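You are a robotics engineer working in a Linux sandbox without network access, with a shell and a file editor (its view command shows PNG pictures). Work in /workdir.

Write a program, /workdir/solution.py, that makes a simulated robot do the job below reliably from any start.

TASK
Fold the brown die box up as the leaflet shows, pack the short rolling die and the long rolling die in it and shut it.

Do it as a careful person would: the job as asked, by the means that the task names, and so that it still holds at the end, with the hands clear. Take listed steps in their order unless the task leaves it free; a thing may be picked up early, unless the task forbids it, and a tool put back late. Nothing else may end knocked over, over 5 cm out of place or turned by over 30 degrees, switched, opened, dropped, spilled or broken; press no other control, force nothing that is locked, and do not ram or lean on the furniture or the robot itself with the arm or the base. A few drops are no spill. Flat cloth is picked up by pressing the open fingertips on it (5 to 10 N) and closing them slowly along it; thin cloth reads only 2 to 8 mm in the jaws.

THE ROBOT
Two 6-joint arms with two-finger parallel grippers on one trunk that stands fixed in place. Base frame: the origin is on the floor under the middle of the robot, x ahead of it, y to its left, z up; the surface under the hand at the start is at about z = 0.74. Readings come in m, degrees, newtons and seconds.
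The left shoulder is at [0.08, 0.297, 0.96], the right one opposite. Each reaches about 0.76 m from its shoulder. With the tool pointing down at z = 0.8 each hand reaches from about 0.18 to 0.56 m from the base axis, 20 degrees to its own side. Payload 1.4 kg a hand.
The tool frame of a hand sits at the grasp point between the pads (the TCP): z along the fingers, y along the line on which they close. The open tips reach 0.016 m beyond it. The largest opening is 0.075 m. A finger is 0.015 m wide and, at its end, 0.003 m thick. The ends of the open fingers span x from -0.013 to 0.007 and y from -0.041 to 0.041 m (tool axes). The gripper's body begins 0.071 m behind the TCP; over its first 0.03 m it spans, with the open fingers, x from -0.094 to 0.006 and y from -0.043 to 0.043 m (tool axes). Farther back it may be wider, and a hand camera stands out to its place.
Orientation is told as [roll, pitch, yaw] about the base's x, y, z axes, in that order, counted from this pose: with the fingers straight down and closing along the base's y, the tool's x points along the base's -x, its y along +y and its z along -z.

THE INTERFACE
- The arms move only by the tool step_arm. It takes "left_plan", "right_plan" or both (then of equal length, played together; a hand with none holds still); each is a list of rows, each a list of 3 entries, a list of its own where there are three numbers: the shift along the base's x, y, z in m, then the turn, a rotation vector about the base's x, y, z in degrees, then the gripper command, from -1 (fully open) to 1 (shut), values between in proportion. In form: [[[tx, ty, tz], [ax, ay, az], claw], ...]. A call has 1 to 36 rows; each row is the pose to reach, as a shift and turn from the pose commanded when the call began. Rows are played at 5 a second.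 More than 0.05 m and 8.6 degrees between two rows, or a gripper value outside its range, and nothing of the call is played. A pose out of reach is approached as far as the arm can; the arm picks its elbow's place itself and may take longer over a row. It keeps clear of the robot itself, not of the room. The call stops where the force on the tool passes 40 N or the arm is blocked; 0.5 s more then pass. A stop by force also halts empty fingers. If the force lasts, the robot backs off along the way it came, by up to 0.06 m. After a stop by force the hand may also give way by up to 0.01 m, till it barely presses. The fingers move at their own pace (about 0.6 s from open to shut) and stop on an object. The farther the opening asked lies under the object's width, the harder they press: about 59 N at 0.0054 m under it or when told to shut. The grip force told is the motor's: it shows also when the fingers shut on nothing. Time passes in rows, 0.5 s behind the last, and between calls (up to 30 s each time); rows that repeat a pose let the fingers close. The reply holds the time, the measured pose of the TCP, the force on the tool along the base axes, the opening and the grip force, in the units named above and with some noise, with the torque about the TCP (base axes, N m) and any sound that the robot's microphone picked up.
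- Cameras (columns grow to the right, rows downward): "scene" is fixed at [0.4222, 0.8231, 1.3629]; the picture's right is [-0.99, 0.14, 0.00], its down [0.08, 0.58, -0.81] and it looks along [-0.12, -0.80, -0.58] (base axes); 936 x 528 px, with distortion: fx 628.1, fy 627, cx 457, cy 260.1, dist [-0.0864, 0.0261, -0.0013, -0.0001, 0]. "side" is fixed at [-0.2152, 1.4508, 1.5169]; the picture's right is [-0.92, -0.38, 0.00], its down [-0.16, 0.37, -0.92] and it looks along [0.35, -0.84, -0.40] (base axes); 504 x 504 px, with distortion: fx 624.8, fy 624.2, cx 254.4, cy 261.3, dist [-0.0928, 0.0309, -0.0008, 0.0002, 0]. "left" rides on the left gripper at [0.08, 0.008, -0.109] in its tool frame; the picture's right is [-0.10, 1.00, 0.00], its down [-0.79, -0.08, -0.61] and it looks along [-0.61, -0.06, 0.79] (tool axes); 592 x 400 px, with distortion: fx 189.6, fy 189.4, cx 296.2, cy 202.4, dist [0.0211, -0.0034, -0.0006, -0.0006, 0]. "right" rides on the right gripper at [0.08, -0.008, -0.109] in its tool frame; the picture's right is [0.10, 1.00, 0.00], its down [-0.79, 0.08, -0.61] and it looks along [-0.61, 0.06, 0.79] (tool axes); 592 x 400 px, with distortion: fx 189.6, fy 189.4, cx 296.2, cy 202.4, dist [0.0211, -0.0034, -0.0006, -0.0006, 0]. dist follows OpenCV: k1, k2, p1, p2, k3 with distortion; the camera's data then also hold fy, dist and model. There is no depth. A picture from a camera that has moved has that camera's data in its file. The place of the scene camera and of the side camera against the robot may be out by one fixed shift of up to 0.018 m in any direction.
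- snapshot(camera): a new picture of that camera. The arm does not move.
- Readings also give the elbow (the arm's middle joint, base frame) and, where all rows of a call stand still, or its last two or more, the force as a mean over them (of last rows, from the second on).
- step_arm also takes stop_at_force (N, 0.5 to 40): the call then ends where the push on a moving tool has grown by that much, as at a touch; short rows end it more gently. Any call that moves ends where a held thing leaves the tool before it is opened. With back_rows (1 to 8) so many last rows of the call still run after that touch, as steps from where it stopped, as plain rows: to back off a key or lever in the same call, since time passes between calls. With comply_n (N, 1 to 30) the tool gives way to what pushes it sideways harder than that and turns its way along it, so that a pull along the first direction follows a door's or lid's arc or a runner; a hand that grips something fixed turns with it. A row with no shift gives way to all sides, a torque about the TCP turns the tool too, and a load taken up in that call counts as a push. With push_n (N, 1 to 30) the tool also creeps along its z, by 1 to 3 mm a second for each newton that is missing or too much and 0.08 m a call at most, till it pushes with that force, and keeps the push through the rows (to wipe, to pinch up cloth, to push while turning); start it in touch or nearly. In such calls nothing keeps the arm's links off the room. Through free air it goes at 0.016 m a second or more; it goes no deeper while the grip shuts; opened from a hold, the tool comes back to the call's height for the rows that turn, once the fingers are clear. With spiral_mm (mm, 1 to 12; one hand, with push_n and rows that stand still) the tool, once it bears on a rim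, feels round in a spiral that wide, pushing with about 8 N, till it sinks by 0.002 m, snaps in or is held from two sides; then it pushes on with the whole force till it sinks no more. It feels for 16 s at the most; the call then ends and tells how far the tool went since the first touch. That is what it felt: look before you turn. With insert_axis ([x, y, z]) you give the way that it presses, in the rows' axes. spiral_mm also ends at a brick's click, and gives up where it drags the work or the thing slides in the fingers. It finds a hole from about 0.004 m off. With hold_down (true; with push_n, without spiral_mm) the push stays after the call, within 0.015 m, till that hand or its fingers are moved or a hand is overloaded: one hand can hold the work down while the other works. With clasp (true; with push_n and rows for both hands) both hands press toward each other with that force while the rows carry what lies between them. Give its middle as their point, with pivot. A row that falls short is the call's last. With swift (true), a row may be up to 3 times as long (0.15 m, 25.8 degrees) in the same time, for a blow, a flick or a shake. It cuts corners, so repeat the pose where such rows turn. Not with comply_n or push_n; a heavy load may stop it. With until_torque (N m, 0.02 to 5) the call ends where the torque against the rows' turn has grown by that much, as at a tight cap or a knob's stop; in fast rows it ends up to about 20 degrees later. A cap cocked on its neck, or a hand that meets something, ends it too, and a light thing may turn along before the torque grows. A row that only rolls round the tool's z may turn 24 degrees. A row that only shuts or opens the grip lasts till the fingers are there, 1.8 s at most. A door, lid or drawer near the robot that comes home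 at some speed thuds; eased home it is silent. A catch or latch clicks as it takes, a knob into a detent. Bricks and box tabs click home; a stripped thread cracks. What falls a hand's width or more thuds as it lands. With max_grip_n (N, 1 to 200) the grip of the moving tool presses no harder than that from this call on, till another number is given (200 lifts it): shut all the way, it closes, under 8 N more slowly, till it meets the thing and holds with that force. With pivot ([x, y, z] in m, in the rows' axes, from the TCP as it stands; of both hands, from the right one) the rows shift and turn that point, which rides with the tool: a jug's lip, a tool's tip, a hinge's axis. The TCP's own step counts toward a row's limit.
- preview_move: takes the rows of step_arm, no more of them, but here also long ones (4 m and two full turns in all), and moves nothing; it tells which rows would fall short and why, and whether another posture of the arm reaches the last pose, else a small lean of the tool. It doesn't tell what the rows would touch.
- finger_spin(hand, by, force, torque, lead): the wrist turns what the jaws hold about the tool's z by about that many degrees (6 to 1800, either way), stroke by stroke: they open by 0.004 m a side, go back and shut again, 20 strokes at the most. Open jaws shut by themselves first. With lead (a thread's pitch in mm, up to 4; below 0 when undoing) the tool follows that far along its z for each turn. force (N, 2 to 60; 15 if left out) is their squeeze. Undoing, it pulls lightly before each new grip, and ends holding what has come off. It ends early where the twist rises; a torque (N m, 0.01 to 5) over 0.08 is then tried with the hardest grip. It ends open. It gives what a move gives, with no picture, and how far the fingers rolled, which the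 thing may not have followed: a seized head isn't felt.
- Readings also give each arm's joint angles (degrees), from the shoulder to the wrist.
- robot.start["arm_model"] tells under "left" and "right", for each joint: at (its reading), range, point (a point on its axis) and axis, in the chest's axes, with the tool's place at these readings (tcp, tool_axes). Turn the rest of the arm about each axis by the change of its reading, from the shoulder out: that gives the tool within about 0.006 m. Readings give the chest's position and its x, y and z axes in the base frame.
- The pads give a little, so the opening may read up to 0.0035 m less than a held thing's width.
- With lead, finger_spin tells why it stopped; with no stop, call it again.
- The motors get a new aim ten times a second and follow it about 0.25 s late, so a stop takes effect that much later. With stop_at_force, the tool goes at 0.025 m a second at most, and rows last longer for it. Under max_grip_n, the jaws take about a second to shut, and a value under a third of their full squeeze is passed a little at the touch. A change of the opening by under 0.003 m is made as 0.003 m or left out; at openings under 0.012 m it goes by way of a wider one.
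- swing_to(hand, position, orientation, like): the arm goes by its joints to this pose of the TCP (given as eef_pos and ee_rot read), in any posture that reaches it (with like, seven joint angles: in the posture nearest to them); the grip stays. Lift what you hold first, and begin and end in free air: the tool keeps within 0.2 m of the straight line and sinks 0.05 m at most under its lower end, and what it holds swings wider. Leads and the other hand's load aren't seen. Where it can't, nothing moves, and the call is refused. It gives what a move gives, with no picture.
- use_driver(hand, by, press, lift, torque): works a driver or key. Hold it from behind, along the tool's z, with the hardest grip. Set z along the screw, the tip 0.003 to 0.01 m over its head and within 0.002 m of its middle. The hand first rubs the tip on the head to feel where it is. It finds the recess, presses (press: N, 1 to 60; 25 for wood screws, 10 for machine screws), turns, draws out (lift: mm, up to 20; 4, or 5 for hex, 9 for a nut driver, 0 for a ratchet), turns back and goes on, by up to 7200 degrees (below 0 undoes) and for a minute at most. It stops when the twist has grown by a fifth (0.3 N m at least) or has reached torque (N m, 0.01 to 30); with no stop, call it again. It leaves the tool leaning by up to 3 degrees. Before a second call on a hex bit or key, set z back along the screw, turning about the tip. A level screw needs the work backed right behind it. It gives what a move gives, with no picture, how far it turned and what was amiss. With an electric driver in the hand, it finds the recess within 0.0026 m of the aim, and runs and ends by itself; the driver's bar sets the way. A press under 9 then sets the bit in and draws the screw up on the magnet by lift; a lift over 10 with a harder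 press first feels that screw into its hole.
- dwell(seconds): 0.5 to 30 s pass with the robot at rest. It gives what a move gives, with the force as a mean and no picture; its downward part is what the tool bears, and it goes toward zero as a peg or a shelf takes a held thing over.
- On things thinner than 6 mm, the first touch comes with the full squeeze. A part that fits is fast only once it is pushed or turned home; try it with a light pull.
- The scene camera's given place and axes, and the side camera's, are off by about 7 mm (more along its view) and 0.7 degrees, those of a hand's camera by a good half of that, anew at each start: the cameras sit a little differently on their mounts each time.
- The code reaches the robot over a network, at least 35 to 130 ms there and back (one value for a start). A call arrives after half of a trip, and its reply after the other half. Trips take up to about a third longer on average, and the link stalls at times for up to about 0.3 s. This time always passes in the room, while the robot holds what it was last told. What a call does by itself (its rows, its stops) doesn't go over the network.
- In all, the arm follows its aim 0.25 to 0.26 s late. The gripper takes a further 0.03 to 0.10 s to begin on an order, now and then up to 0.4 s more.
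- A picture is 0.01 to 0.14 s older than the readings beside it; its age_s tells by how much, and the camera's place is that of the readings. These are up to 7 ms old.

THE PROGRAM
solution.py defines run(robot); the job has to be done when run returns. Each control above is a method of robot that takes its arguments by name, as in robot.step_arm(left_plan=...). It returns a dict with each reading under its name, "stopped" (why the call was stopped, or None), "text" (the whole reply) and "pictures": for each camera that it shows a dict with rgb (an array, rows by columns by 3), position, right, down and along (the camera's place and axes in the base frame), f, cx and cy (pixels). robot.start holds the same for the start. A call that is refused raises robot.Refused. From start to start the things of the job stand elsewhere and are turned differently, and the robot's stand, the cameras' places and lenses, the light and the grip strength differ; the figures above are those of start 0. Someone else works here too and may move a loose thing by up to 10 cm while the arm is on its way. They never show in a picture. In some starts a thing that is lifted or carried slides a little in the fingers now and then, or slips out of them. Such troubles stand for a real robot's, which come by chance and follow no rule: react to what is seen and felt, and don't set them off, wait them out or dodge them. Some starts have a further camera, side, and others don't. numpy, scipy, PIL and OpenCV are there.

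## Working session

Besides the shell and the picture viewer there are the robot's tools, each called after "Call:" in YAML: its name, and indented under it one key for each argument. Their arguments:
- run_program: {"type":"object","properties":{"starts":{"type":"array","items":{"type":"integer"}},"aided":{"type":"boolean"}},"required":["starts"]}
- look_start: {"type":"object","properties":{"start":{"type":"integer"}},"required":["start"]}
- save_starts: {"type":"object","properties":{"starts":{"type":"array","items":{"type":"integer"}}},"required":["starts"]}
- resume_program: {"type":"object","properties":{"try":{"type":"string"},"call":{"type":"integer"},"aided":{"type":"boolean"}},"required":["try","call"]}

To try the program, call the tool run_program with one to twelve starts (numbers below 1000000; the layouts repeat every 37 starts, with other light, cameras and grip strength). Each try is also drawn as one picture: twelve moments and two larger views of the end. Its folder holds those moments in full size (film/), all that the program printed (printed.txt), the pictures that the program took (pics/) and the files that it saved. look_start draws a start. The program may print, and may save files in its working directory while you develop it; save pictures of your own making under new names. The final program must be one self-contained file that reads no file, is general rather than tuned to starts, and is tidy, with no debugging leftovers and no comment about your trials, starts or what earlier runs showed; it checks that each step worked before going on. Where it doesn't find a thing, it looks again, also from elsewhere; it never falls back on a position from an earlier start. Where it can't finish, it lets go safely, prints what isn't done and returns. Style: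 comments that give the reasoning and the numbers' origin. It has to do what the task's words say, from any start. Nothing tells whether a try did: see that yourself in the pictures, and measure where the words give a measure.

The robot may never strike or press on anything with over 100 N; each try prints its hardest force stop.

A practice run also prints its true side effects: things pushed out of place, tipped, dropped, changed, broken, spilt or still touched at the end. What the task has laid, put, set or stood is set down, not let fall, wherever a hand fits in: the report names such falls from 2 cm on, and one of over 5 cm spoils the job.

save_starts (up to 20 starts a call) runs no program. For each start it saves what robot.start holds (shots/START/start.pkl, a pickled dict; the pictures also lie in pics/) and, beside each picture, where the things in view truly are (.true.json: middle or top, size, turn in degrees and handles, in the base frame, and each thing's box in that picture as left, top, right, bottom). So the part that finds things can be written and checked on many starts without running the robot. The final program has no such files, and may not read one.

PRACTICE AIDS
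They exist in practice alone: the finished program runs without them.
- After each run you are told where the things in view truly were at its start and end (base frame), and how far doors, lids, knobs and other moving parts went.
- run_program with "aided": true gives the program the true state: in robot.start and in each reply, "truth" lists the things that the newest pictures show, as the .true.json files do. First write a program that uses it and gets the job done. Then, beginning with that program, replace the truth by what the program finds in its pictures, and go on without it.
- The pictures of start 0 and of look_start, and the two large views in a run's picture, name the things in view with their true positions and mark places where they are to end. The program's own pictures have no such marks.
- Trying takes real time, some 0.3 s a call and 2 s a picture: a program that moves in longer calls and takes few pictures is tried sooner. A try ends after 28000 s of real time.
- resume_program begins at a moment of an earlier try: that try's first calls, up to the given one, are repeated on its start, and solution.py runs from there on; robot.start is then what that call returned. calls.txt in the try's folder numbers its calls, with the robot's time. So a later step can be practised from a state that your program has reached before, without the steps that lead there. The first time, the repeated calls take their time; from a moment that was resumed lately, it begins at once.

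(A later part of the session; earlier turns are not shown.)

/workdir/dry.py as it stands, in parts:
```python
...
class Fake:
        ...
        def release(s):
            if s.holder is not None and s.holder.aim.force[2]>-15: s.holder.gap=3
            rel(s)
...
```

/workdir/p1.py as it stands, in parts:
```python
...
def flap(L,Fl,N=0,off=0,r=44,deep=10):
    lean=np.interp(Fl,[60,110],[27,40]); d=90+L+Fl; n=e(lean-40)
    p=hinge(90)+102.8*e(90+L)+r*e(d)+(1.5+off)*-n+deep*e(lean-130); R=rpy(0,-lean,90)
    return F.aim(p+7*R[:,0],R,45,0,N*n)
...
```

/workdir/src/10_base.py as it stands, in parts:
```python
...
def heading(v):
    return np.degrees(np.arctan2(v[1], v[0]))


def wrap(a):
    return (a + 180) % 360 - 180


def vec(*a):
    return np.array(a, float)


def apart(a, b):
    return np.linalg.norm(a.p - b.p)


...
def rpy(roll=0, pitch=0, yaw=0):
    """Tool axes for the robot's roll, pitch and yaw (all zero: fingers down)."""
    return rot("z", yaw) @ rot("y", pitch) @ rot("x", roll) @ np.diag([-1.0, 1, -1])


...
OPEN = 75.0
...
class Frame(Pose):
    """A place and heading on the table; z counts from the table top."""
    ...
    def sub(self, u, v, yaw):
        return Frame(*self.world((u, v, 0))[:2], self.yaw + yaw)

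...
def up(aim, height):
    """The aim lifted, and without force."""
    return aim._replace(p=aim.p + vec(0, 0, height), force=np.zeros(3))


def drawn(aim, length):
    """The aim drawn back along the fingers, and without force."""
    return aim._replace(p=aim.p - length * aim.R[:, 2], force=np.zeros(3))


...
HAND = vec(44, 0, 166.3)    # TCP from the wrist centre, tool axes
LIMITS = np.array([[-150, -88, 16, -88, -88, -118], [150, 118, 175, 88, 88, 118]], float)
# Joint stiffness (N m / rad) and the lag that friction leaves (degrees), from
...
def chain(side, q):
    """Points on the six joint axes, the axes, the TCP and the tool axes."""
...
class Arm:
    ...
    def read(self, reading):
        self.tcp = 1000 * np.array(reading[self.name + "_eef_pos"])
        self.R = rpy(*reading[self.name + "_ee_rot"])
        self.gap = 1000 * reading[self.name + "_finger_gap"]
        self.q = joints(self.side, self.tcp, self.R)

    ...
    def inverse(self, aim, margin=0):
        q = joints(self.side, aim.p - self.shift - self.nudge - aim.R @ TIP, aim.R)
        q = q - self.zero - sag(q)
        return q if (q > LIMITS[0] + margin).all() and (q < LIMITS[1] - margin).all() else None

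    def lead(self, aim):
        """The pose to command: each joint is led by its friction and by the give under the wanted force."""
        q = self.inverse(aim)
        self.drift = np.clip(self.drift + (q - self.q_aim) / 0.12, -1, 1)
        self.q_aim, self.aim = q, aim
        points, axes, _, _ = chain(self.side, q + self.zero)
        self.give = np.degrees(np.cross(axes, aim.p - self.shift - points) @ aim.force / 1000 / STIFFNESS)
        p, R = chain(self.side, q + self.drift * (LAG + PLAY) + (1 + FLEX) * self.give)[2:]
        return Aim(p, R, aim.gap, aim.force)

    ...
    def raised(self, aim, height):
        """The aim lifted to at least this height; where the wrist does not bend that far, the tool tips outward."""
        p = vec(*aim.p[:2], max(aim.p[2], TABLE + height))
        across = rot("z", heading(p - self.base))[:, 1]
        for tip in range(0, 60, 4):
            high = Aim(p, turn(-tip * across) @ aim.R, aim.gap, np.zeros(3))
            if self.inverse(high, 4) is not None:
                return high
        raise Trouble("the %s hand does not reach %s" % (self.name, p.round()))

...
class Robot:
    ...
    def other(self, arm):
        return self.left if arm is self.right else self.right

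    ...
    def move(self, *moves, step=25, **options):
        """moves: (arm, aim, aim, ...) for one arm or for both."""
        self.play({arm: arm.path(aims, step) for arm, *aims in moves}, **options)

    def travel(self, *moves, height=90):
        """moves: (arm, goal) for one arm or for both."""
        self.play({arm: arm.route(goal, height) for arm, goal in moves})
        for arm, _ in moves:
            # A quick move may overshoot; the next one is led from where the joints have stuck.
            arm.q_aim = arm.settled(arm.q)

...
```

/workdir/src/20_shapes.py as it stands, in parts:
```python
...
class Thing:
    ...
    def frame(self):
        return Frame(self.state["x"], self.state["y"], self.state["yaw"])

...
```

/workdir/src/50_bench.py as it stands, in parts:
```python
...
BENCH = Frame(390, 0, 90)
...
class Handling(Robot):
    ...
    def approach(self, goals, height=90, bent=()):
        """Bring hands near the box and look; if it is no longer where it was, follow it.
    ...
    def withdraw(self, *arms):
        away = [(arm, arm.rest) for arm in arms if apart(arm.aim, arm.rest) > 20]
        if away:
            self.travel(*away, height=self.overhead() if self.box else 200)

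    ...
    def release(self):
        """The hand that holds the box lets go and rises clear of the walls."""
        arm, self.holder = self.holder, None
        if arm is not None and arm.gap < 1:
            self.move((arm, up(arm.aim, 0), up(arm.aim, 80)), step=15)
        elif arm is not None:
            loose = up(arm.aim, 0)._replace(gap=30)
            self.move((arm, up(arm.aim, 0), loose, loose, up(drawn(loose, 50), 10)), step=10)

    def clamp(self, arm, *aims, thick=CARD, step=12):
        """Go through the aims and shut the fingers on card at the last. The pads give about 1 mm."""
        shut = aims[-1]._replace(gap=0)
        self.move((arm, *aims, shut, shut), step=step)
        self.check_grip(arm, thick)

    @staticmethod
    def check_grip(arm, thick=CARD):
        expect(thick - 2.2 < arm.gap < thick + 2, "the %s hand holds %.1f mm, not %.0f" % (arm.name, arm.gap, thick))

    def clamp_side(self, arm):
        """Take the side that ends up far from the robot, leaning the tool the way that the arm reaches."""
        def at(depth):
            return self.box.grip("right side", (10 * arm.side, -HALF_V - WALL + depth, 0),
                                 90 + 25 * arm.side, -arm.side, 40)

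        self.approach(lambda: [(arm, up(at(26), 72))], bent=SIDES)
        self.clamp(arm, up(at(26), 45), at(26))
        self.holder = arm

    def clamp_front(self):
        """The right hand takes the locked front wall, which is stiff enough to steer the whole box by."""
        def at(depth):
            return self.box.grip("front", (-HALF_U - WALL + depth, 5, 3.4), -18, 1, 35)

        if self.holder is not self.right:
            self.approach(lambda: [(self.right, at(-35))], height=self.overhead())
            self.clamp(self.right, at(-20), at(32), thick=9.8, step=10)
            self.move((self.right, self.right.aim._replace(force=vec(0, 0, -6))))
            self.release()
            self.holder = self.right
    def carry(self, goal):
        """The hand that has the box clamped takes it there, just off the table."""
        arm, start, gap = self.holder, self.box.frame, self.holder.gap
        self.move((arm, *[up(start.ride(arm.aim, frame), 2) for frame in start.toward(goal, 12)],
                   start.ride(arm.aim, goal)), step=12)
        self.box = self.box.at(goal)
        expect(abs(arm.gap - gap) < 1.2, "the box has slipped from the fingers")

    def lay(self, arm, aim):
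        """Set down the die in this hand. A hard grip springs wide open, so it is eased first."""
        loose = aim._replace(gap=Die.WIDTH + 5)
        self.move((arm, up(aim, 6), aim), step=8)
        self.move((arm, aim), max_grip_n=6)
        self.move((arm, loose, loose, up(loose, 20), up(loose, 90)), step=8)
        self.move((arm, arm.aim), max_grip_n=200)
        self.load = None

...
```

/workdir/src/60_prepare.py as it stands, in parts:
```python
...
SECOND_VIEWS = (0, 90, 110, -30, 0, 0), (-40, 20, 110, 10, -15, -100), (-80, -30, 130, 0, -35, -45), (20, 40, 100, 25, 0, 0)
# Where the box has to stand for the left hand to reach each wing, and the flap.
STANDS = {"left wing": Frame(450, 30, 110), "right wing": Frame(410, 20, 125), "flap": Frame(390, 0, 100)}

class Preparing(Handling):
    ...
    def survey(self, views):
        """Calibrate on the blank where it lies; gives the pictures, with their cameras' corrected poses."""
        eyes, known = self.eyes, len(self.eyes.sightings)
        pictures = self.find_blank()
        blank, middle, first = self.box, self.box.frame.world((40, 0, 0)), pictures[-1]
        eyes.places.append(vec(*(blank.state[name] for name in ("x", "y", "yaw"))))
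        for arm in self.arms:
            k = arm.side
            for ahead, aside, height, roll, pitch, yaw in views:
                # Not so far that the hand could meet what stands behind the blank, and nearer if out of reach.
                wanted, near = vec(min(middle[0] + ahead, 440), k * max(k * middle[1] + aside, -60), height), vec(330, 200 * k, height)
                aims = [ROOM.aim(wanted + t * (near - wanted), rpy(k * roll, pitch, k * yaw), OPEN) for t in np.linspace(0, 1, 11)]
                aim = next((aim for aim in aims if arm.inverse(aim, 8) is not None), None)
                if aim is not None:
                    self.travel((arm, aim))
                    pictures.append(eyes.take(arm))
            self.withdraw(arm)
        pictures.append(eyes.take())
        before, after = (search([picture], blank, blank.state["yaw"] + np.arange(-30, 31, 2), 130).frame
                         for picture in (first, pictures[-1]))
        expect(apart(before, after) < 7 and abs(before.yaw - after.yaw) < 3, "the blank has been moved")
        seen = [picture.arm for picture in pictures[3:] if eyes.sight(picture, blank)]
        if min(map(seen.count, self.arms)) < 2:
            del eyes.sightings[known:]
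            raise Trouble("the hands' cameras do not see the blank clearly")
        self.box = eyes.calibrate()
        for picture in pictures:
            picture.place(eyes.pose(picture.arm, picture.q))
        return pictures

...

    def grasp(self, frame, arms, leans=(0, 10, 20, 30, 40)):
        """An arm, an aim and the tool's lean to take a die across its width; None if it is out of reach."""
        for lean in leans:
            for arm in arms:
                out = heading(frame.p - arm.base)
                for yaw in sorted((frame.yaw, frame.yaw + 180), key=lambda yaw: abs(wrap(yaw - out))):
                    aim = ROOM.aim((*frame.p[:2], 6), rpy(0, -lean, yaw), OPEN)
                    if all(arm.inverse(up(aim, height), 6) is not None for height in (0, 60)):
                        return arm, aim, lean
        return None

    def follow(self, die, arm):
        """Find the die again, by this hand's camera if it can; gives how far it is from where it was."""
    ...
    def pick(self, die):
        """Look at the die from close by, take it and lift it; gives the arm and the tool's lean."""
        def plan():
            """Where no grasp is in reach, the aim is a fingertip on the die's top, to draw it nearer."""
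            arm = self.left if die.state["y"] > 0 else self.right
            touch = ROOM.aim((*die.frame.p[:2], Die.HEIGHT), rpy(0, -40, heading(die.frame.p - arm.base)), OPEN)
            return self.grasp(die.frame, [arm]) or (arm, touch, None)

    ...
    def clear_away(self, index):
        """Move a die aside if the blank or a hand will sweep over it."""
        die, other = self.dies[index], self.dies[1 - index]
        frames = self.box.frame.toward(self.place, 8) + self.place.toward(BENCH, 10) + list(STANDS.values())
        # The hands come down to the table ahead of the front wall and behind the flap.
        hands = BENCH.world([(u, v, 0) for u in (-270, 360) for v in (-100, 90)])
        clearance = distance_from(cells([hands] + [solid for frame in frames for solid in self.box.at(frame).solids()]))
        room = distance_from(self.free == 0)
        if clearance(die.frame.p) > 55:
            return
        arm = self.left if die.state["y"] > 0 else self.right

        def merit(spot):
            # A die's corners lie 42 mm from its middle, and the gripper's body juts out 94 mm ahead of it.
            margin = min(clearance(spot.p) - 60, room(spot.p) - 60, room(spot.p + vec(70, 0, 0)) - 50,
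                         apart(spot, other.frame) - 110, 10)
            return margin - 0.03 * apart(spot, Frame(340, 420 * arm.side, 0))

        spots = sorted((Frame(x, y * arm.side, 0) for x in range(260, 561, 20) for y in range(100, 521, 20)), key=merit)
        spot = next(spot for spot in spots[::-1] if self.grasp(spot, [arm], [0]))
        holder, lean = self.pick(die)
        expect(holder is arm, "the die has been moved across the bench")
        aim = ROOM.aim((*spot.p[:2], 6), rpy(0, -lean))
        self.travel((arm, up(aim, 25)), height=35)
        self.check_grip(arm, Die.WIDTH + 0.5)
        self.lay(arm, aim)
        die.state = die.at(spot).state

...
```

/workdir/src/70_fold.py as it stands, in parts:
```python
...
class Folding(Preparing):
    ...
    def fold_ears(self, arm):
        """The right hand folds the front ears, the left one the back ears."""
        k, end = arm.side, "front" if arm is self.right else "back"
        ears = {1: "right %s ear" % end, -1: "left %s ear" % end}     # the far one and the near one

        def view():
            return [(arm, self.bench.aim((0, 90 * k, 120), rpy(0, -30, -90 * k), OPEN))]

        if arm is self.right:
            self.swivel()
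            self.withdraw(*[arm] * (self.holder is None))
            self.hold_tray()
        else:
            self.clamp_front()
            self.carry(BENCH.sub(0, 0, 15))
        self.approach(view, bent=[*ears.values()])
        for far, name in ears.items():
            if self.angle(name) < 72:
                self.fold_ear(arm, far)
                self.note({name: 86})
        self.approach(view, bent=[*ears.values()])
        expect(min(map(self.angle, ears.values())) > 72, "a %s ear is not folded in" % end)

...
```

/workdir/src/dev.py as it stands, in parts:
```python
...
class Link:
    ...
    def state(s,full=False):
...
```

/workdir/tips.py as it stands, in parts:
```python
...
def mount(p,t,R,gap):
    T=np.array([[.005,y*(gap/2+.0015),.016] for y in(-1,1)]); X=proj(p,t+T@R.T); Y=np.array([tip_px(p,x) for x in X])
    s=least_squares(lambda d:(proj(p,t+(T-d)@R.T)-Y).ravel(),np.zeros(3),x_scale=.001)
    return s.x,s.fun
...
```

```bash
        self.move((arm, *[at(a, low=(a - 92) / 62) for a in np.linspace(144, 92, 5)], at(92, 30), at(92, 30, 70)), step=10)
        self.note({name: 90})
        self.look(arm, bent=[name])
        expect(self.angle(name) > 78, "the %s stands at only %.0f degrees" % (name, self.angle(name)))

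    def fold_flap(self):
        """The left hand clamps the flap by its end. To roll it over, the wrist needs the lid brought low."""
        arm = self.left

        def at(back, lid, flap, gap=0, out=0):
            return self.box.but({"back": back, "lid": lid, "flap": flap}).grip("flap", (232 + out, 0, 0), 180, -1, gap)

        def angles():
            return self.angle("back"), self.angle("lid"), self.angle("flap")

        self.clamp_front()
        self.carry(STANDS["flap"])
        self.approach(lambda: [(arm, at(*angles(), OPEN, 60))], height=220, bent=[("back", "lid"), "flap"])
        back, lid, flap = angles()
        self.clamp(arm, at(back, lid, flap, 40, 60), at(back, lid, flap, 40))
        self.move((arm, *[at(np.interp(t, [0, 0.77], [back, 2]), np.interp(t, [0, 0.77], [lid, 12]),
                             flap + t * (110 - flap)) for t in np.linspace(0.1, 1, 10)]), step=10)
        self.wait(5)
        self.check_grip(arm)
        self.move((arm, at(16, 16, 64), at(16, 16, 64, 30), at(16, 16, 64, 30, 50)), step=10)
        self.note({"back": 16, "lid": 16, "flap": 64})
        self.look(arm, bent=[("back", "lid"), "flap"])
        expect(self.angle("flap") > 48, "the flap stands at only %.0f degrees" % self.angle("flap"))
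E
cat > src/80_job.py <<'E'
# --------------------------------------------------------- packing, shutting

class Job(Folding):

    def pack(self, index):
        """Lay a die in the box, along the front wall: the short one at the back, the long one at the front,
        with room for the fingers beside them and for the wings and the flap to come in."""
        die, (u, v) = self.dies[index], ((22, 25), (-19, -12))[index]
        if self.holder is not None:
            self.carry(BENCH)
            self.release()
        arm, lean = self.pick(die)

        def at(height):
            # The die weighs about 2.5 N.
            return self.bench.aim((-v, u, height), rpy(0, -lean), force=(0, 0, 2.5 * (height > 10)))

        self.approach(lambda: [(arm, at(90))], height=self.overhead() if arm.aim.p[1] > -100 else 90)
        self.check_grip(arm, Die.WIDTH + 0.5)
        self.move((arm, at(70), at(16)), step=8)
        self.lay(arm, at(CARD + 6))
        die.state = die.at(self.box.frame.sub(u, v, 90)).state
        self.packed.append(index)

    def shut(self):
        """The left hand brings the lid down; the right one first backs the box, then tucks the flap in."""
        pusher, helper = self.left, self.right
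        self.withdraw(pusher)
        self.approach(lambda: [(helper, self.bench.aim((0, -90, 110), rpy(20), OPEN))], bent=[("back", "lid"), "flap"])
        bench = self.bench

        def hinge(back):
            return vec(0, HALF_U, CARD / 2) + WALL * spoke(1, back)

        def on_lid(back, lid, push=0.0, off=0.0, ahead=0.0):
            """Shut fingertips on the lid's outside, 62 mm from its hinge."""
            angle = back + lid
            return bench.aim(hinge(back) + 62 * spoke(1, angle) + (3.5 + off) * spoke(1, angle - 90),
                             rpy(-np.interp(angle, [35, 90, 145, 180], [62, 55, 52, 42])),
                             force=push * spoke(1, angle + 90) + ahead * spoke(1, angle))

        def lid_to(lid, most, ahead):
            return pusher, on_lid(89.5, lid, ahead=ahead), bench.R @ spoke(1, 180 + lid), 2, most

        def on_flap(flap, off=0.0, down=0.0):
            """Shut fingertips against the flap's tip, with the lid at 55 degrees."""
            point = hinge(90) + 102.8 * spoke(1, 145) + 44 * spoke(1, 145 + flap) - vec(0, 5 + off, 10)
            return bench.aim(point, rpy(np.interp(flap, [70, 110], [0, 15])), force=(0, 0, -down))

        def backing(off=0.0, push=0.0):
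            return bench.aim((0, -HALF_U - 4.5 - off, 44), rpy(35), force=(0, push, 0))

        back, lid, flap = self.angle("back"), self.angle("lid"), self.angle("flap")
        near = on_lid(back, lid, off=12)
        self.travel((helper, backing(15)), height=90)
        self.travel((pusher, near._replace(p=near.p + bench.R @ vec(0, 70, 0))), height=120)
        self.move((pusher, near), (helper, backing()), step=10)
        self.move((pusher, on_lid(back, lid), on_lid(back + 8, lid + 5, 2), on_lid(72, lid + 12, 2.3)), step=6)
        self.move((pusher, on_lid(82, lid + 15, 2.4), on_lid(88, 35, 2.6, 1)), (helper, backing(0, 1)), step=6)
        self.move((pusher, on_lid(89, 45, 2.6, 1)), step=6)
        # At 55 degrees the wings are inside the sides and the flap's tip is still above the front wall.
        expect(self.strive(lid_to(55, 8, 1))[0] < 5, "a wing catches on the box's side")
        self.wait(3)
        before = on_flap(flap, 15)
        self.move((helper, backing(10), backing()._replace(p=before.p + bench.R @ vec(0, -10, -15)), before, on_flap(flap)), step=10)
        for angle in 75, 90, 102, 112:
            self.strive(lid_to(55, 12, 3), (helper, on_flap(angle, down=np.interp(angle, [75, 100], [2, 0])), bench.R[:, 1], 2, 9))
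        for angle in 62, 68, 73:
            short = self.strive(lid_to(angle, 20, 3))[0]
        expect(short < 5, "the flap catches on the front wall")
        loose = up(helper.aim, 0)
        self.move((helper, *[loose._replace(p=loose.p + bench.R @ step) for step in (vec(0, -15, 3), vec(0, -70, 30))]),
                  (pusher, on_lid(90, 74, 4, ahead=1)), step=8)
        for angle in 82, 90:
            self.strive(lid_to(angle, 14, 0))
        self.wait(12)
        self.move((pusher, on_lid(90, 90), on_lid(90, 90, off=90)), step=8)
        self.wait(8)
        self.note({"back": 89, "lid": 90, "flap": 89})
        self.look(helper, pusher, bent=[("back", "lid"), "flap"])
        expect(self.angle("back") + self.angle("lid") > 172, "the lid does not stay shut")

    def steps(self):
        return [("find the blank and the dies", self.take_stock),
                ("move the short die aside", partial(self.clear_away, 0)),
                ("move the long die aside", partial(self.clear_away, 1)),
                ("lay the blank straight", self.straighten),
                ("fold up the first side", partial(self.fold_side, self.left)),
                ("fold up the second side", partial(self.fold_side, self.right)),
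                ("fold in the front ears", partial(self.fold_ears, self.right)),
                ("crease the inner wall", self.curl_front),
                ("raise and lock the front wall", self.raise_front),
                ("fold in the back ears", partial(self.fold_ears, self.left)),
                ("raise the back wall", self.raise_back),
                ("fold the left wing", partial(self.fold_wing, "left")),
                ("fold the right wing", partial(self.fold_wing, "right")),
                ("fold the flap", self.fold_flap),
                ("stand the lid up", self.raise_back),
                ("pack the short die", partial(self.pack, 0)),
                ("pack the long die", partial(self.pack, 1)),
                ("shut the lid", self.shut),
                ("clear the hands", partial(self.withdraw, *self.arms))]

    def work(self, steps):
        """Each step gets four tries; gives the steps that are left undone."""
        for i, (what, step) in enumerate(steps):
            for _ in range(4):
                try:
                    step()
                    break
                except Trouble as trouble:
                    print("Could not %s: %s." % (what, trouble))
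                    self.back_off()
            else:
                return [what for what, _ in steps[i:]]
        return []


def run(robot):
    job = Job(robot)
    undone = job.work(job.steps())
    print("Not done: " + ", ".join(undone) + "." if undone else "The box is folded, packed and shut.")
E
mkdir -p old/exp6; mv src/ops.py src/e*.py old/exp6/
cat > src/dev.py <<'E'
# ---- development layer
import pickle,sys,re,time,zlib,builtins
LOG=open('log.txt','w')
def log(*a): builtins.print(*[np.round(x,1).tolist() if isinstance(x,(np.ndarray,float)) else x for x in a],file=LOG,flush=True)
def print(*a): log('!!',*a); builtins.print(*a)
SH={'left side':'Ls','right side':'Rs','left front ear':'Lf','right front ear':'Rf','left back ear':'Lb','right back ear':'Rb','front wall':'F','wall top':'T','inner wall':'I','back wall':'B','lid':'Lid','left lid wing':'Lw','right lid wing':'Rw','lid flap':'Fl'}
MINE={k.replace('lid ','').replace(' wall','').replace('wall ',''):v for k,v in SH.items()}
def dump(job):
    P=lambda a: tuple(a) if isinstance(a,Aim) else a
    return pickle.dumps(dict(arms=[{k:P(v) for k,v in a.__dict__.items()} for a in job.arms],scene=job.eyes.scene,box=job.box and job.box.state,
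        holder=job.holder and job.holder.name,packed=job.packed,dies=[d.state for d in job.dies],free=None if job.free is None else zlib.compress(job.free.tobytes()),
        place=job.place and (*job.place.p[:2],job.place.yaw),sightings=[(s.arm and s.arm.name,*s[1:]) for s in job.eyes.sightings],places=job.eyes.places,extra={k:v for k,v in job.__dict__.items() if k in('locked','lidded')}))
def caller():
    f=sys._getframe(2); names=[]
    while f:
        if f.f_code.co_name not in('call','send','play','move','wait','take','<listcomp>','strive','work','go','run','traced','timed','<module>','look','approach','step','wrapped'): names.append(f.f_code.co_name+':'+str(f.f_lineno-f.f_code.co_firstlineno))
        if f.f_code.co_name=='work': break
        f=f.f_back
    return names[0] if names else '?'
class Link:
    """logs every call"""
    def __init__(s,r): s.r=r; s.start=r.start; s.n=0; s.th={}; s.job=None; s.step=None; s.prev={}; s.note(r.start); s.Refused=r.Refused; s.out=open('rec.pkl','wb'); s.dry=type(r).__name__=='Fake'; s.last=None
    def note(s,r):
        for t in r.get('truth',[]): s.th[t['name']]=t
        s.fresh={t['name'] for t in r.get('truth',[])}
    def ang(s,k): return s.th['brown die box '+{v:k for k,v in SH.items()}[k]]['now']
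    def box(s):
        b=s.th['brown die box']; return Box(b['centre'][0]*1000,b['centre'][1]*1000,b['yaw']+90).but({m:s.ang(v) for m,v in MINE.items() if 'brown die box '+{v:k for k,v in SH.items()}[v] in s.th})
    def state(s,full=False):
        if 'brown die box' not in s.th: return ''
        b=s.th['brown die box']; now={v:(round(s.ang(v)),) for k,v in SH.items() if 'brown die box '+k in s.th}
        now['@']=(*np.round(np.array(b['centre'])*1000-[0,0,741]),wrap(b['yaw']+90),b['tilt'])
        for k in('short','long'):
            d=s.th.get(k+' rolling die')
            if d: now[k]=(*np.round(np.array(d['centre'])*1000-[0,0,748]),(d['yaw']+90)%180-90,d['tilt'])
        ch={k:v for k,v in now.items() if full or abs(np.array(v)-s.prev.get(k,0)).max()>1.6}; s.prev.update(ch)
        return ' '.join(k+'='+','.join('%d'%round(x) for x in v) for k,v in ch.items())
    def errors(s,B):
        if 'brown die box' not in s.th: return ' '.join('%s=%.0f'%(MINE.get(k,k),v) for k,v in B.state.items() if abs(v)>3)
        T=s.box().state; return ' '.join('%s%+.0f'%(MINE.get(k,k),wrap(B.state[k]-T[k])) for k in B.state if abs(wrap(B.state[k]-T[k]))>(2.5 if k in('x','y','yaw') else 4.5))
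    def flush(s):
        if s.last: s.last['job']=dump(s.job); s.last['step']=s.step; pickle.dump(s.last,s.out); s.out.flush(); s.last=None
    def __getattr__(s,name):
        def call(**k):
            s.flush(); tag=caller()
            r=getattr(s.r,name)(**k); s.n+=1; s.note(r); b=s.job
            e=dict(n=s.n,name=name,tag=tag,th=dict(s.th),fresh=s.fresh,r={k:v for k,v in r.items() if k not in('pictures','text','truth')})
            if name=='snapshot': e['cam']=k['camera']; e['pic']={**r['pictures'][k['camera']],'rgb':None}
            elif name!='preview_move':
                o=[]
                for a in b.arms:
                    a.read(r)
                    if a.name+'_plan' in k:
                        d=np.round(a.where().p-a.aim.p)
                        if abs(d).max()>3.5 and len(k[a.name+'_plan'])<36: o.append('%s%d,%d,%d'%(a.name[0],*d))
                        if .7<a.gap<72 and abs(a.gap-a.aim.gap)>1.5 and len(k[a.name+'_plan'])<36: o.append('g%.1f'%a.gap)
                x=[l[:130] for l in r['text'].split('\n') if l and not re.match('(left|right)(_| joints)|chest|t:|truth|stops so',l)]
                log(s.n,tag,*o,s.state(),*x)
            s.last=e
            return r
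        return call
def setup(robot):
    L=Link(robot)
    if STATE: L.start={**robot.start,'pictures':pickle.loads(STATE)[3]}
    for p in L.start['pictures'].values(): p.setdefault('rgb',np.zeros((9,9,3)))
    j=L.job=Job(L); first=0
    if STATE:
        L.n,th,d,_,first=pickle.loads(STATE); L.th={**th,**L.th}; d=pickle.loads(d); A={a.name:a for a in j.arms}
        for a,e in zip(j.arms,d['arms']): a.__dict__.update(e); a.aim=Aim(*a.aim); a.rest=Aim(*a.rest)
        j.eyes.scene=d['scene']; j.box=Box(0,0,0).but(d['box']); j.holder=A.get(d['holder']); j.packed=d['packed']; j.dies=[Die(0,0,0,0).but(v) for v in d['dies']]
        j.free=np.frombuffer(zlib.decompress(d['free']),np.uint8).reshape(GRID.shape[:2]); j.place=Frame(*d['place']); j.eyes.places=d['places']; j.eyes.sightings=[Sighting(A.get(s[0]),*s[1:]) for s in d['sightings']]; j.__dict__.update(d['extra'])
    else: pickle.dump({c:{k:v for k,v in p.items() if k!='rgb'} for c,p in robot.start['pictures'].items()},open('cams.pkl','wb'))
    return L,j,first
_play=Robot.play
def play(s,rows,**k): s.link.flush(); _play(s,rows,**k)
Robot.play=play
_fit=fit; FITS=[]
def fit(*a,**k): r=_fit(*a,**k); FITS.append(r); return r
_look=Handling.look
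def look(s,*a,**k):
    try: return _look(s,*a,**k)
    finally:
        if FITS: log('   look %d %.2f'%(FITS[-1].points,FITS[-1].share),s.link.errors(s.box),*[x.name[0]+str(x.nudge.round().astype(int).tolist()).replace(' ','') for x in a if abs(x.nudge).max()>2])
Handling.look=look
_survey=Preparing.survey
def survey(s,views):
    n=len(FITS)
    try: return _survey(s,views)
    finally: log('   survey',*['%d/%.2f'%(f.points,f.share) for f in FITS[n:]],s.link.errors(s.box),*[len(a.tip_errors) for a in s.arms])
Preparing.survey=survey
_follow=Preparing.follow
def follow(s,die,arm):
    r=_follow(s,die,arm); log('   die',die_error(s.link,die)); return r
Preparing.follow=follow
def die_error(L,die):
    T=[t for n,t in L.th.items() if 'rolling' in n]
    if not T: return die.frame.p[:2].round().tolist()
    t=min(T,key=lambda t:np.linalg.norm(np.array(t['centre'][:2])*1000-die.frame.p[:2]))
    return '%s %+d,%+d %+d L%d'%(t['name'][:5],*(die.frame.p[:2]-np.array(t['centre'][:2])*1000).round(),(die.state['yaw']-t['yaw']+90)%180-90,die.state['length'])
class Stop(Exception): pass
def run(robot):
    L,j,first=setup(robot); fails=[0]
    if L.dry: robot.patch(globals(),L,j)
    def wrapped(i,what,f):
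        def step():
            L.step=i; L.flush(); L.step=None; log('#',i,what,'t=%d'%j.reply['t'])
            try: f()
            except Trouble as e:
                fails[0]+=1
                if fails[0]>FAILS: log('!! STOP',e); L.snapshot(camera='scene'); raise Stop(e)
                raise
            if i==0: log('   dies',*[die_error(L,d) for d in j.dies],'place',j.place.p[:2],j.place.yaw)
        return what,step
    try:
        u=j.work([wrapped(i,*s) for i,s in enumerate(j.steps())][first:LAST+1]); L.step=None if u else LAST+1; log('END',u,L.state(True))
    except Stop: pass
    finally: L.flush()
E
cat > mk.py <<'E'
"""python3 mk.py [last=N] [fails=N] [RUN_startN STEP] [extra.py] | final"""
import sys,pickle,glob,re,os
def recs(r):
    d=sorted(glob.glob('/workdir/runs/%s*'%(r if '_' in r else '%03d_'%int(r))))[0]; f=open(d+'/rec.pkl','rb'); o=[]
    try:
        while 1: o.append(pickle.load(f))
    except EOFError: return d,o
if __name__=='__main__':
    opt=dict(last=99,fails=2); opt.update({a.split('=')[0]:int(a.split('=')[1]) for a in sys.argv[1:] if '=' in a})
    extra=[a for a in sys.argv[1:] if a.endswith('.py')]; pos=[a for a in sys.argv[1:] if '=' not in a and not a.endswith('.py')]
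    core='\n\n'.join(open(f).read() for f in sorted(glob.glob('src/[0-9]*.py'))); st=None
    if pos==['final']: open('solution.py','w').write(core); sys.exit()
    if pos:
        d,rec=recs(pos[0]); r=[r for r in rec if r['step']==int(pos[1])][0]
        cams=pickle.load(open(sorted(glob.glob('runs/*_start'+d.split('start')[1]+'/cams.pkl'))[-1],'rb'))
        st=pickle.dumps((r['n'],r['th'],r['job'],cams,int(pos[1]))); print(d,'call',r['n'],r['tag'],r['name'])
    open('solution.py','w').write('STATE=%r; LAST=%d; FAILS=%d\n'%(st,opt['last'],opt['fails'])+core+''.join('\n\n'+open(f).read() for f in ['src/dev.py']+extra))
E
python3 - <<'E'
s=open('dry.py').read()
s=s.replace("th0=truth(22); st0=pickle.load(open('shots/22/start.pkl','rb'))","S=[int(a) for a in sys.argv[1:] if a.isdigit()] or [22]; V='v' in sys.argv; DATA={n:(truth(n),pickle.load(open('shots/%d/start.pkl'%n,'rb'))) for n in S}")
s=s.replace("n,s.th,arms,_=","n,s.th,arms,_,_=")
s=s.replace("r[h+'_gripper_force']=0","r[h+'_joint angles']=[0]*7")
s=s[:s.index("try: G['run']")]+'''    def patch(s,G,L,j):
        H,P=G['Handling'],G['Preparing']
        H.look=lambda *a,**k:0; P.follow=lambda *a:0; H.check_grip=staticmethod(lambda *a:0); G['Robot'].strive=lambda s,*m,**k:(s.move(*[(x[0],x[1]._replace(force=x[1].force+3*x[2])) for x in m],step=6),[0,0])[1]
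        ex=G['expect']; G['expect']=lambda c,m: ex(c or 'reach' not in str(m),m)
        def survey(s,views):
            ps=[G['Picture'](st0['pictures'][c]) for c in('left','right','scene')]
            if s.box is None: s.box=G['Box'](*(L.box().state[k] for k in('x','y','yaw')))
            s.eyes.take=lambda arm=None: ps[2]; s.eyes.sight=lambda *a: True; s.eyes.calibrate=lambda: s.box; s.find_blank=lambda: (s.withdraw(*s.arms),ps)[1]
            try: G['_survey'](s,views)
            except G['Trouble'] as e:
                if 'clearly' not in str(e): raise
            for p in ps: p.dies=lambda: [G['Die'](t['centre'][0]*1000,t['centre'][1]*1000,t['yaw'],64 if 'short' in n else 80) for n,t in L.th.items() if 'rolling' in n]
            return ps
        P.survey=survey
        rel=H.release
        def release(s):
            if s.holder is not None and s.holder.aim.force[2]>-15: s.holder.gap=3
            rel(s)
        H.release=release
import re
for n in S:
    th0,st0=DATA[n]; G={'__name__':'sol'}; exec(compile(src,'solution.py','exec'),G); G['FAILS']=0
    G['run'](Fake()); o=[]; T=''
    for l in open('log.txt'):
        m=re.search(r'clear (-?\\d+) margin (-?\\d+) (\\S+) (T\\d+)',l)
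        if m: T=m[4]
        if m and(V or int(m[1])<22 or int(m[2])<3): o.append(' '.join(l.split()[:2])+' c%s m%s %s'%m.groups()[:3])
        elif l[:2]=='!!' or 'place' in l and len(S)>1: o.append(l.strip()[l.find('place') if 'place' in l else 0:])
    print(n,T,' | '.join(o))
'''
open('dry.py','w').write(s)
E
cat > last.sh <<'E'
# sh last.sh RUNGLOB [first-step [last-step]]
for R in $(ls -d runs/$1*); do echo "== $R"; awk -v a=${2:-0} -v b=${3:-99} '/^# /{s=$2} s>=a&&s<=b' $R/log.txt | grep -v '^[0-9]* [^ ]* *$' | grep -v '^[0-9]* \(travel\|withdraw\):[0-9]* [-lr0-9, ]*$' | cut -c1-170; grep -A40 Traceback $R/printed.txt | tail -4; done
E
python3 mk.py && time python3 dry.py
```

```text
22 T690 106 release:4 c8 m52 body/motor@16 | 107 carry:3 c7 m62 body/motor@0 | 108 travel:2 c-1 m51 finger/motor@4 | 113 travel:2 c11 m22 BODY | 114 fold_ear:13 c7 m18 BODY | 118 travel:2 c8 m33 BODY | 119 raise_back:9 c3 m33 BODY | 120 raise_back:10 c11 m31 BODY | 121 raise_back:11 c21 m30 BODY | 165 clamp:3 c9 m38 BODY | 186 <lambda>:0 c17 m40 finger/finger@1 | 187 <lambda>:0 c13 m41 finger/finger@1 | 188 <lambda>:0 c9 m43 finger/finger@1 | 189 <lambda>:0 c8 m46 finger/finger@0
real	0m7.753s
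user	0m7.691s
sys	0m0.168s
```

```bash
cd /workdir; python3 - <<'E'
s=open('src/50_bench.py').read()
s=s.replace("self.move((arm, up(arm.aim, 0), up(arm.aim, 80)), step=15)","self.move((arm, up(arm.aim, 0), up(arm.aim, 8), drawn(arm.aim, 100)), step=15)")
s=s.replace("""            self.release()
            self.holder = self.right
""","""            self.release()
            self.holder = self.right
            self.withdraw(self.left)
""")
open('src/50_bench.py','w').write(s)
s=open('src/60_prepare.py').read()
s=s.replace('''# Where the box has to stand for the left hand to reach each wing, and the flap.
STANDS = {"left wing": Frame(450, 30, 110), "right wing": Frame(410, 20, 125), "flap": Frame(390, 0, 100)}''','''# Where the box stands for each fold of the left hand: in its reach, clear of the other arm and of the trunk.
STANDS = {"ears": Frame(390, 0, 105), "back": Frame(390, 0, 95), "flap": Frame(390, 0, 100),
          "left wing": Frame(450, 30, 110), "right wing": Frame(410, 20, 125)}''')
open('src/60_prepare.py','w').write(s)
s=open('src/70_fold.py').read()
s=s.replace("self.carry(BENCH.sub(0, 0, 15))",'self.carry(STANDS["ears"])').replace('''        self.clamp_front()
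        self.approach(lambda: [(arm, up(at(3, 235)''','''        self.clamp_front()
        self.carry(STANDS["back"])
        self.approach(lambda: [(arm, up(at(3, 235)''')
open('src/70_fold.py','w').write(s)
E
cat > /tmp/x.py <<'E'
import os
if os.environ.get('ST'): STANDS.update(eval(os.environ['ST']))
E
python3 mk.py /tmp/x.py; for st in "{}" "dict(ears=Frame(400,0,105),back=Frame(400,0,95),flap=Frame(400,0,95))" "dict(ears=Frame(410,0,102),back=Frame(390,0,90),flap=Frame(405,0,100))" "dict(ears=Frame(400,-15,100),back=Frame(400,0,90),flap=Frame(390,0,92))"; do ST="$st" python3 dry.py; done
```

```text
22 T703 114 travel:2 c11 m22 BODY | 115 fold_ear:13 c7 m18 BODY | 168 clamp:3 c9 m38 BODY | 189 <lambda>:0 c17 m40 finger/finger@1 | 190 <lambda>:0 c13 m41 finger/finger@1 | 191 <lambda>:0 c9 m43 finger/finger@1 | 192 <lambda>:0 c8 m46 finger/finger@0
22 T703 114 travel:2 c21 m23 BODY | 115 fold_ear:13 c17 m20 BODY | 168 clamp:3 c9 m38 BODY | 189 <lambda>:0 c17 m40 finger/finger@1 | 190 <lambda>:0 c13 m41 finger/finger@1 | 191 <lambda>:0 c9 m43 finger/finger@1 | 192 <lambda>:0 c8 m46 finger/finger@0
22 T702 115 fold_ear:13 c20 m22 finger/body@27 | 168 clamp:3 c9 m38 BODY | 189 <lambda>:0 c17 m40 finger/finger@1 | 190 <lambda>:0 c13 m41 finger/finger@1 | 191 <lambda>:0 c9 m43 finger/finger@1 | 192 <lambda>:0 c8 m46 finger/finger@0
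22 T703 115 fold_ear:13 c20 m23 finger/body@27 | 168 clamp:3 c9 m38 BODY | 189 <lambda>:0 c17 m40 finger/finger@1 | 190 <lambda>:0 c13 m41 finger/finger@1 | 191 <lambda>:0 c9 m43 finger/finger@1 | 192 <lambda>:0 c8 m46 finger/finger@0
```

```bash
cd /workdir; sed -i 's/"ears": Frame(390, 0, 105)/"ears": Frame(403, 0, 104)/' src/60_prepare.py; python3 mk.py; python3 dry.py >/dev/null; grep -n "^#\|^16[5-9]" /tmp/dry/log.txt | tail -12;  python3 mk.py last=6; time python3 dry.py $(seq 0 36) | cut -c1-260
```

```text
147:# 12 fold the right wing t=494
155:# 13 fold the flap t=529
162:# 14 stand the lid up t=554
168:# 15 pack the short die t=581
182:# 16 pack the long die t=616
183:165 travel:2 l-1,4,-2  clear 115 margin 7 BODY T621
184:166 travel:2 r-4,1,-6  clear 47 margin 16 BODY T624
185:167 travel:2 r-5,1,-5  clear 31 margin 40 BODY T625
186:168 clamp:3 r-6,1,-5  clear 9 margin 38 BODY T627
187:169 pick:20 r5,-1,5  clear 23 margin 40 BODY T628
194:# 17 shut the lid t=642
218:# 18 clear the hands t=700
0 T296 ce [395.0, 40.0] 0
1 T300 ce [395.0, 40.0] 0
2 T309 ce [395.0, 40.0] 0
3 T283 ce [395.0, 40.0] 0
4 T304 ce [395.0, 40.0] 0 | 20 travel:2 c18 m20 BODY | 22 clamp:3 c19 m23 BODY
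5 T298 ce [395.0, 40.0] 180
6 T285 ce [395.0, 40.0] 0
7 T282 ce [395.0, 40.0] 180
8 T305 ce [395.0, 40.0] 0 | 10 travel:2 c17 m20 BODY | 30 travel:2 c10 m21 BODY | 31 straighten:19 c-26 m44 BODY
9 T315 ce [395.0, 40.0] 0 | 10 travel:2 c-9 m19 BODY | 11 travel:2 c-2 m48 BODY | 12 clamp:3 c-13 m46 BODY | 13 pick:20 c-7 m47 BODY | 14 travel:2 c12 m49 BODY
10 T290 ce [395.0, 40.0] 0
11 T325 ce [395.0, 40.0] 0
12 T301 ce [395.0, 40.0] 0
13 T296 ce [395.0, 40.0] 180
14 T284 ce [395.0, 40.0] 0 | 12 clamp:3 c3 m49 BODY | 13 pick:20 c17 m51 BODY | 20 travel:2 c20 m20 BODY | 21 straighten:19 c0 m52 BODY
15 T297 ce [395.0, 40.0] 0
16 T298 ce [395.0, 40.0] 0
17 T301 ce [380.0, 40.0] 0 | 21 travel:2 c16 m38 BODY | 22 clamp:3 c-22 m35 BODY | 23 pick:20 c-2 m37 BODY | 24 travel:2 c18 m41 BODY
18 T284 ce [395.0, 40.0] 180
19 T260 ce [395.0, 40.0] 180
20 T285 ce [395.0, 40.0] 0
21 T311 ce [380.0, 40.0] 0 | 24 travel:2 c18 m38 BODY | 25 lay:3 c19 m36 BODY | 26 lay:4 c19 m36 BODY | 27 lay:5 c19 m36 BODY | 30 travel:2 c10 m21 BODY | 31 straighten:19 c-28 m47 BODY
22 T286 ce [395.0, 40.0] 0
23 T283 ce [395.0, 40.0] 0
24 T276 ce [395.0, 40.0] 180
25 T296 ce [395.0, 40.0] 180
26 T297 ce [395.0, 40.0] 180
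27 T301 ce [395.0, 40.0] 0 | 14 travel:2 c4 m30 BODY | 15 lay:3 c5 m29 BODY | 16 lay:4 c5 m29 BODY | 17 lay:5 c5 m29 BODY
28 T293 ce [395.0, 40.0] 0
29 T301 ce [395.0, 40.0] 0
30 T302 ce [395.0, 40.0] 0
31 T68 ce [395.0, 40.0] 180 | 10 travel:2 c-14 m21 BODY | 11 travel:2 c-8 m24 BODY | 12 clamp:3 c-23 m20 BODY | 13 pick:20 c-5 m22 BODY | 14 travel:2 c15 m19 BODY | !! STOP the right hand does not reach [ 540. -280.  828.]
32 T305 ce [395.0, 40.0] 0 | 20 travel:2 c20 m21 BODY | 22 clamp:3 c-6 m25 BODY | 23 pick:20 c9 m27 BODY
33 T299 ce [380.0, 40.0] 0
34 T305 ce [395.0, 40.0] 0
35 T277 ce [395.0, 40.0] 180
36 T299 ce [395.0, 40.0] 0
real	2m29.124s
user	2m27.262s
sys	0m1.686s
```

```bash
cd /workdir; python3 - <<'E'
s=open('src/10_base.py').read()
s=s.replace('''    def lead(self, aim):''','''    def suits(self, aim, margin=6):
        """Whether the aim is in reach with some degrees to spare, and keeps the camera, the wrist's motor
        and the gripper's body 30 mm off the trunk."""
        q = self.inverse(aim, margin)
        if q is None:
            return False
        points, axes, tcp, R = chain(self.side, q)
        parts = vec(tcp + R @ self.mount[0], points[4] + 68 * axes[4], tcp + R @ vec(-70, 0, -86))
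        return (np.linalg.norm(np.maximum(parts[:, ::2] - TRUNK, 0), axis=1) - (22, 32, 45) > 30).all()

    def lead(self, aim):''')
s=s.replace('''LIMITS = ''','''TRUNK = vec(160, 855)       # x of its front and z of its top, as the pictures show them
LIMITS = ''',1)
s=s.replace('''where the wrist does not bend that far, the tool tips outward."""''','''where the arm cannot stand so, the tool tips outward or inward."""''')
s=s.replace("for tip in range(0, 60, 4):","for tip in sorted(range(-40, 60, 4), key=abs):").replace("if self.inverse(high, 4) is not None:","if self.suits(high, 4):")
open('src/10_base.py','w').write(s)
s=open('src/50_bench.py').read()
s=s.replace("up(loose, 20), up(loose, 90))","up(loose, 20), up(loose, 70))")
open('src/50_bench.py','w').write(s)
s=open('src/60_prepare.py').read()
s=s.replace("if arm.inverse(aim, 8) is not None), None)","if arm.suits(aim, 8)), None)")
a=s.index("    def grasp("); b=s.index("    def follow(")
s=s[:a]+'''    @staticmethod
    def over(frame, lean):
        """The aim to take or leave a die. The tool leans only about the line on which the fingers close."""
        return frame.aim((0, 0, 6), rpy(0, -lean), OPEN)

    @staticmethod
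    def reaches(arm, aim):
        return arm.suits(aim) and arm.suits(up(aim, 70))

    def grasp(self, arm, frame):
        """The most upright aim that takes a die across its width, and its lean; None if there is none in reach."""
        out = heading(frame.p - arm.base)
        turns = sorted((frame, frame.sub(0, 0, 180)), key=lambda turned: abs(wrap(turned.yaw - out)))
        return next(((self.over(turned, lean), lean) for lean in (0, 10, -10, 20, -20, 30, -30, 40) for turned in turns
                     if self.reaches(arm, self.over(turned, lean))), None)

'''+s[b:]
s=s.replace("return self.grasp(die.frame, [arm]) or (arm, touch, None)","return arm, *(self.grasp(arm, die.frame) or (touch, None))")
a=s.index("        arm = self.left if die.state[\"y\"] > 0 else self.right\n\n        def merit"); b=s.index("        self.travel((arm, up(aim, 25)), height=35)")
s=s[:a]+'''        arm, lean = self.pick(die)

        def merit(spot):
            # A die's corners lie 42 mm from its middle, and the gripper's body juts out 94 mm ahead of it.
            margin = min(clearance(spot.p) - 60, room(spot.p) - 60, room(spot.p + vec(70, 0, 0)) - 50,
                         apart(spot, other.frame) - 110, 10)
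            return margin - 0.03 * apart(spot, Frame(340, 420 * arm.side, 0))

        spots = sorted((Frame(x, y * arm.side, 0) for x in range(260, 561, 20) for y in range(100, 521, 20)), key=merit)
        spot = next(spot for spot in spots[::-1] if all(self.reaches(arm, self.over(spot, a)) for a in (0, lean)))
        aim = self.over(spot, lean)._replace(gap=0)
'''+s[b:]
open('src/60_prepare.py','w').write(s)
E
python3 mk.py last=3; (python3 dry.py 4 8 9 14 17 21 27 31 32 6 11 24 28| cut -c1-260)
```

```text
4 T131 ce [395.0, 40.0] 0 | 20 travel:2 c18 m20 BODY | 22 clamp:3 c19 m23 BODY
8 T133 ce [395.0, 40.0] 0 | 10 travel:2 c17 m20 BODY | 31 straighten:19 c11 m36 BODY
9 T138 ce [395.0, 40.0] 0 | 12 clamp:3 c19 m29 BODY
14 T111 ce [395.0, 40.0] 0 | 12 clamp:3 c20 m42 BODY | 21 straighten:19 c12 m38 BODY
17 T128 ce [380.0, 40.0] 0
21 T139 ce [380.0, 40.0] 0 | 24 travel:2 c18 m38 BODY | 25 lay:3 c19 m36 BODY | 26 lay:4 c19 m36 BODY | 27 lay:5 c19 m36 BODY | 31 straighten:19 c14 m30 BODY
27 T128 ce [395.0, 40.0] 0
31 T136 ce [395.0, 40.0] 180 | 10 travel:2 c-5 m19 BODY | 11 travel:2 c-1 m37 BODY | 12 clamp:3 c0 m37 BODY | 13 pick:20 c20 m37 BODY | 31 straighten:19 c13 m13 BODY
32 T132 ce [395.0, 40.0] 0
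6 T112 ce [395.0, 40.0] 0
11 T153 ce [395.0, 40.0] 0
24 T106 ce [395.0, 40.0] 180
28 T119 ce [395.0, 40.0] 0
```

```bash
cd /workdir
python3 mk.py fails=2
```

```text
(no output)
```

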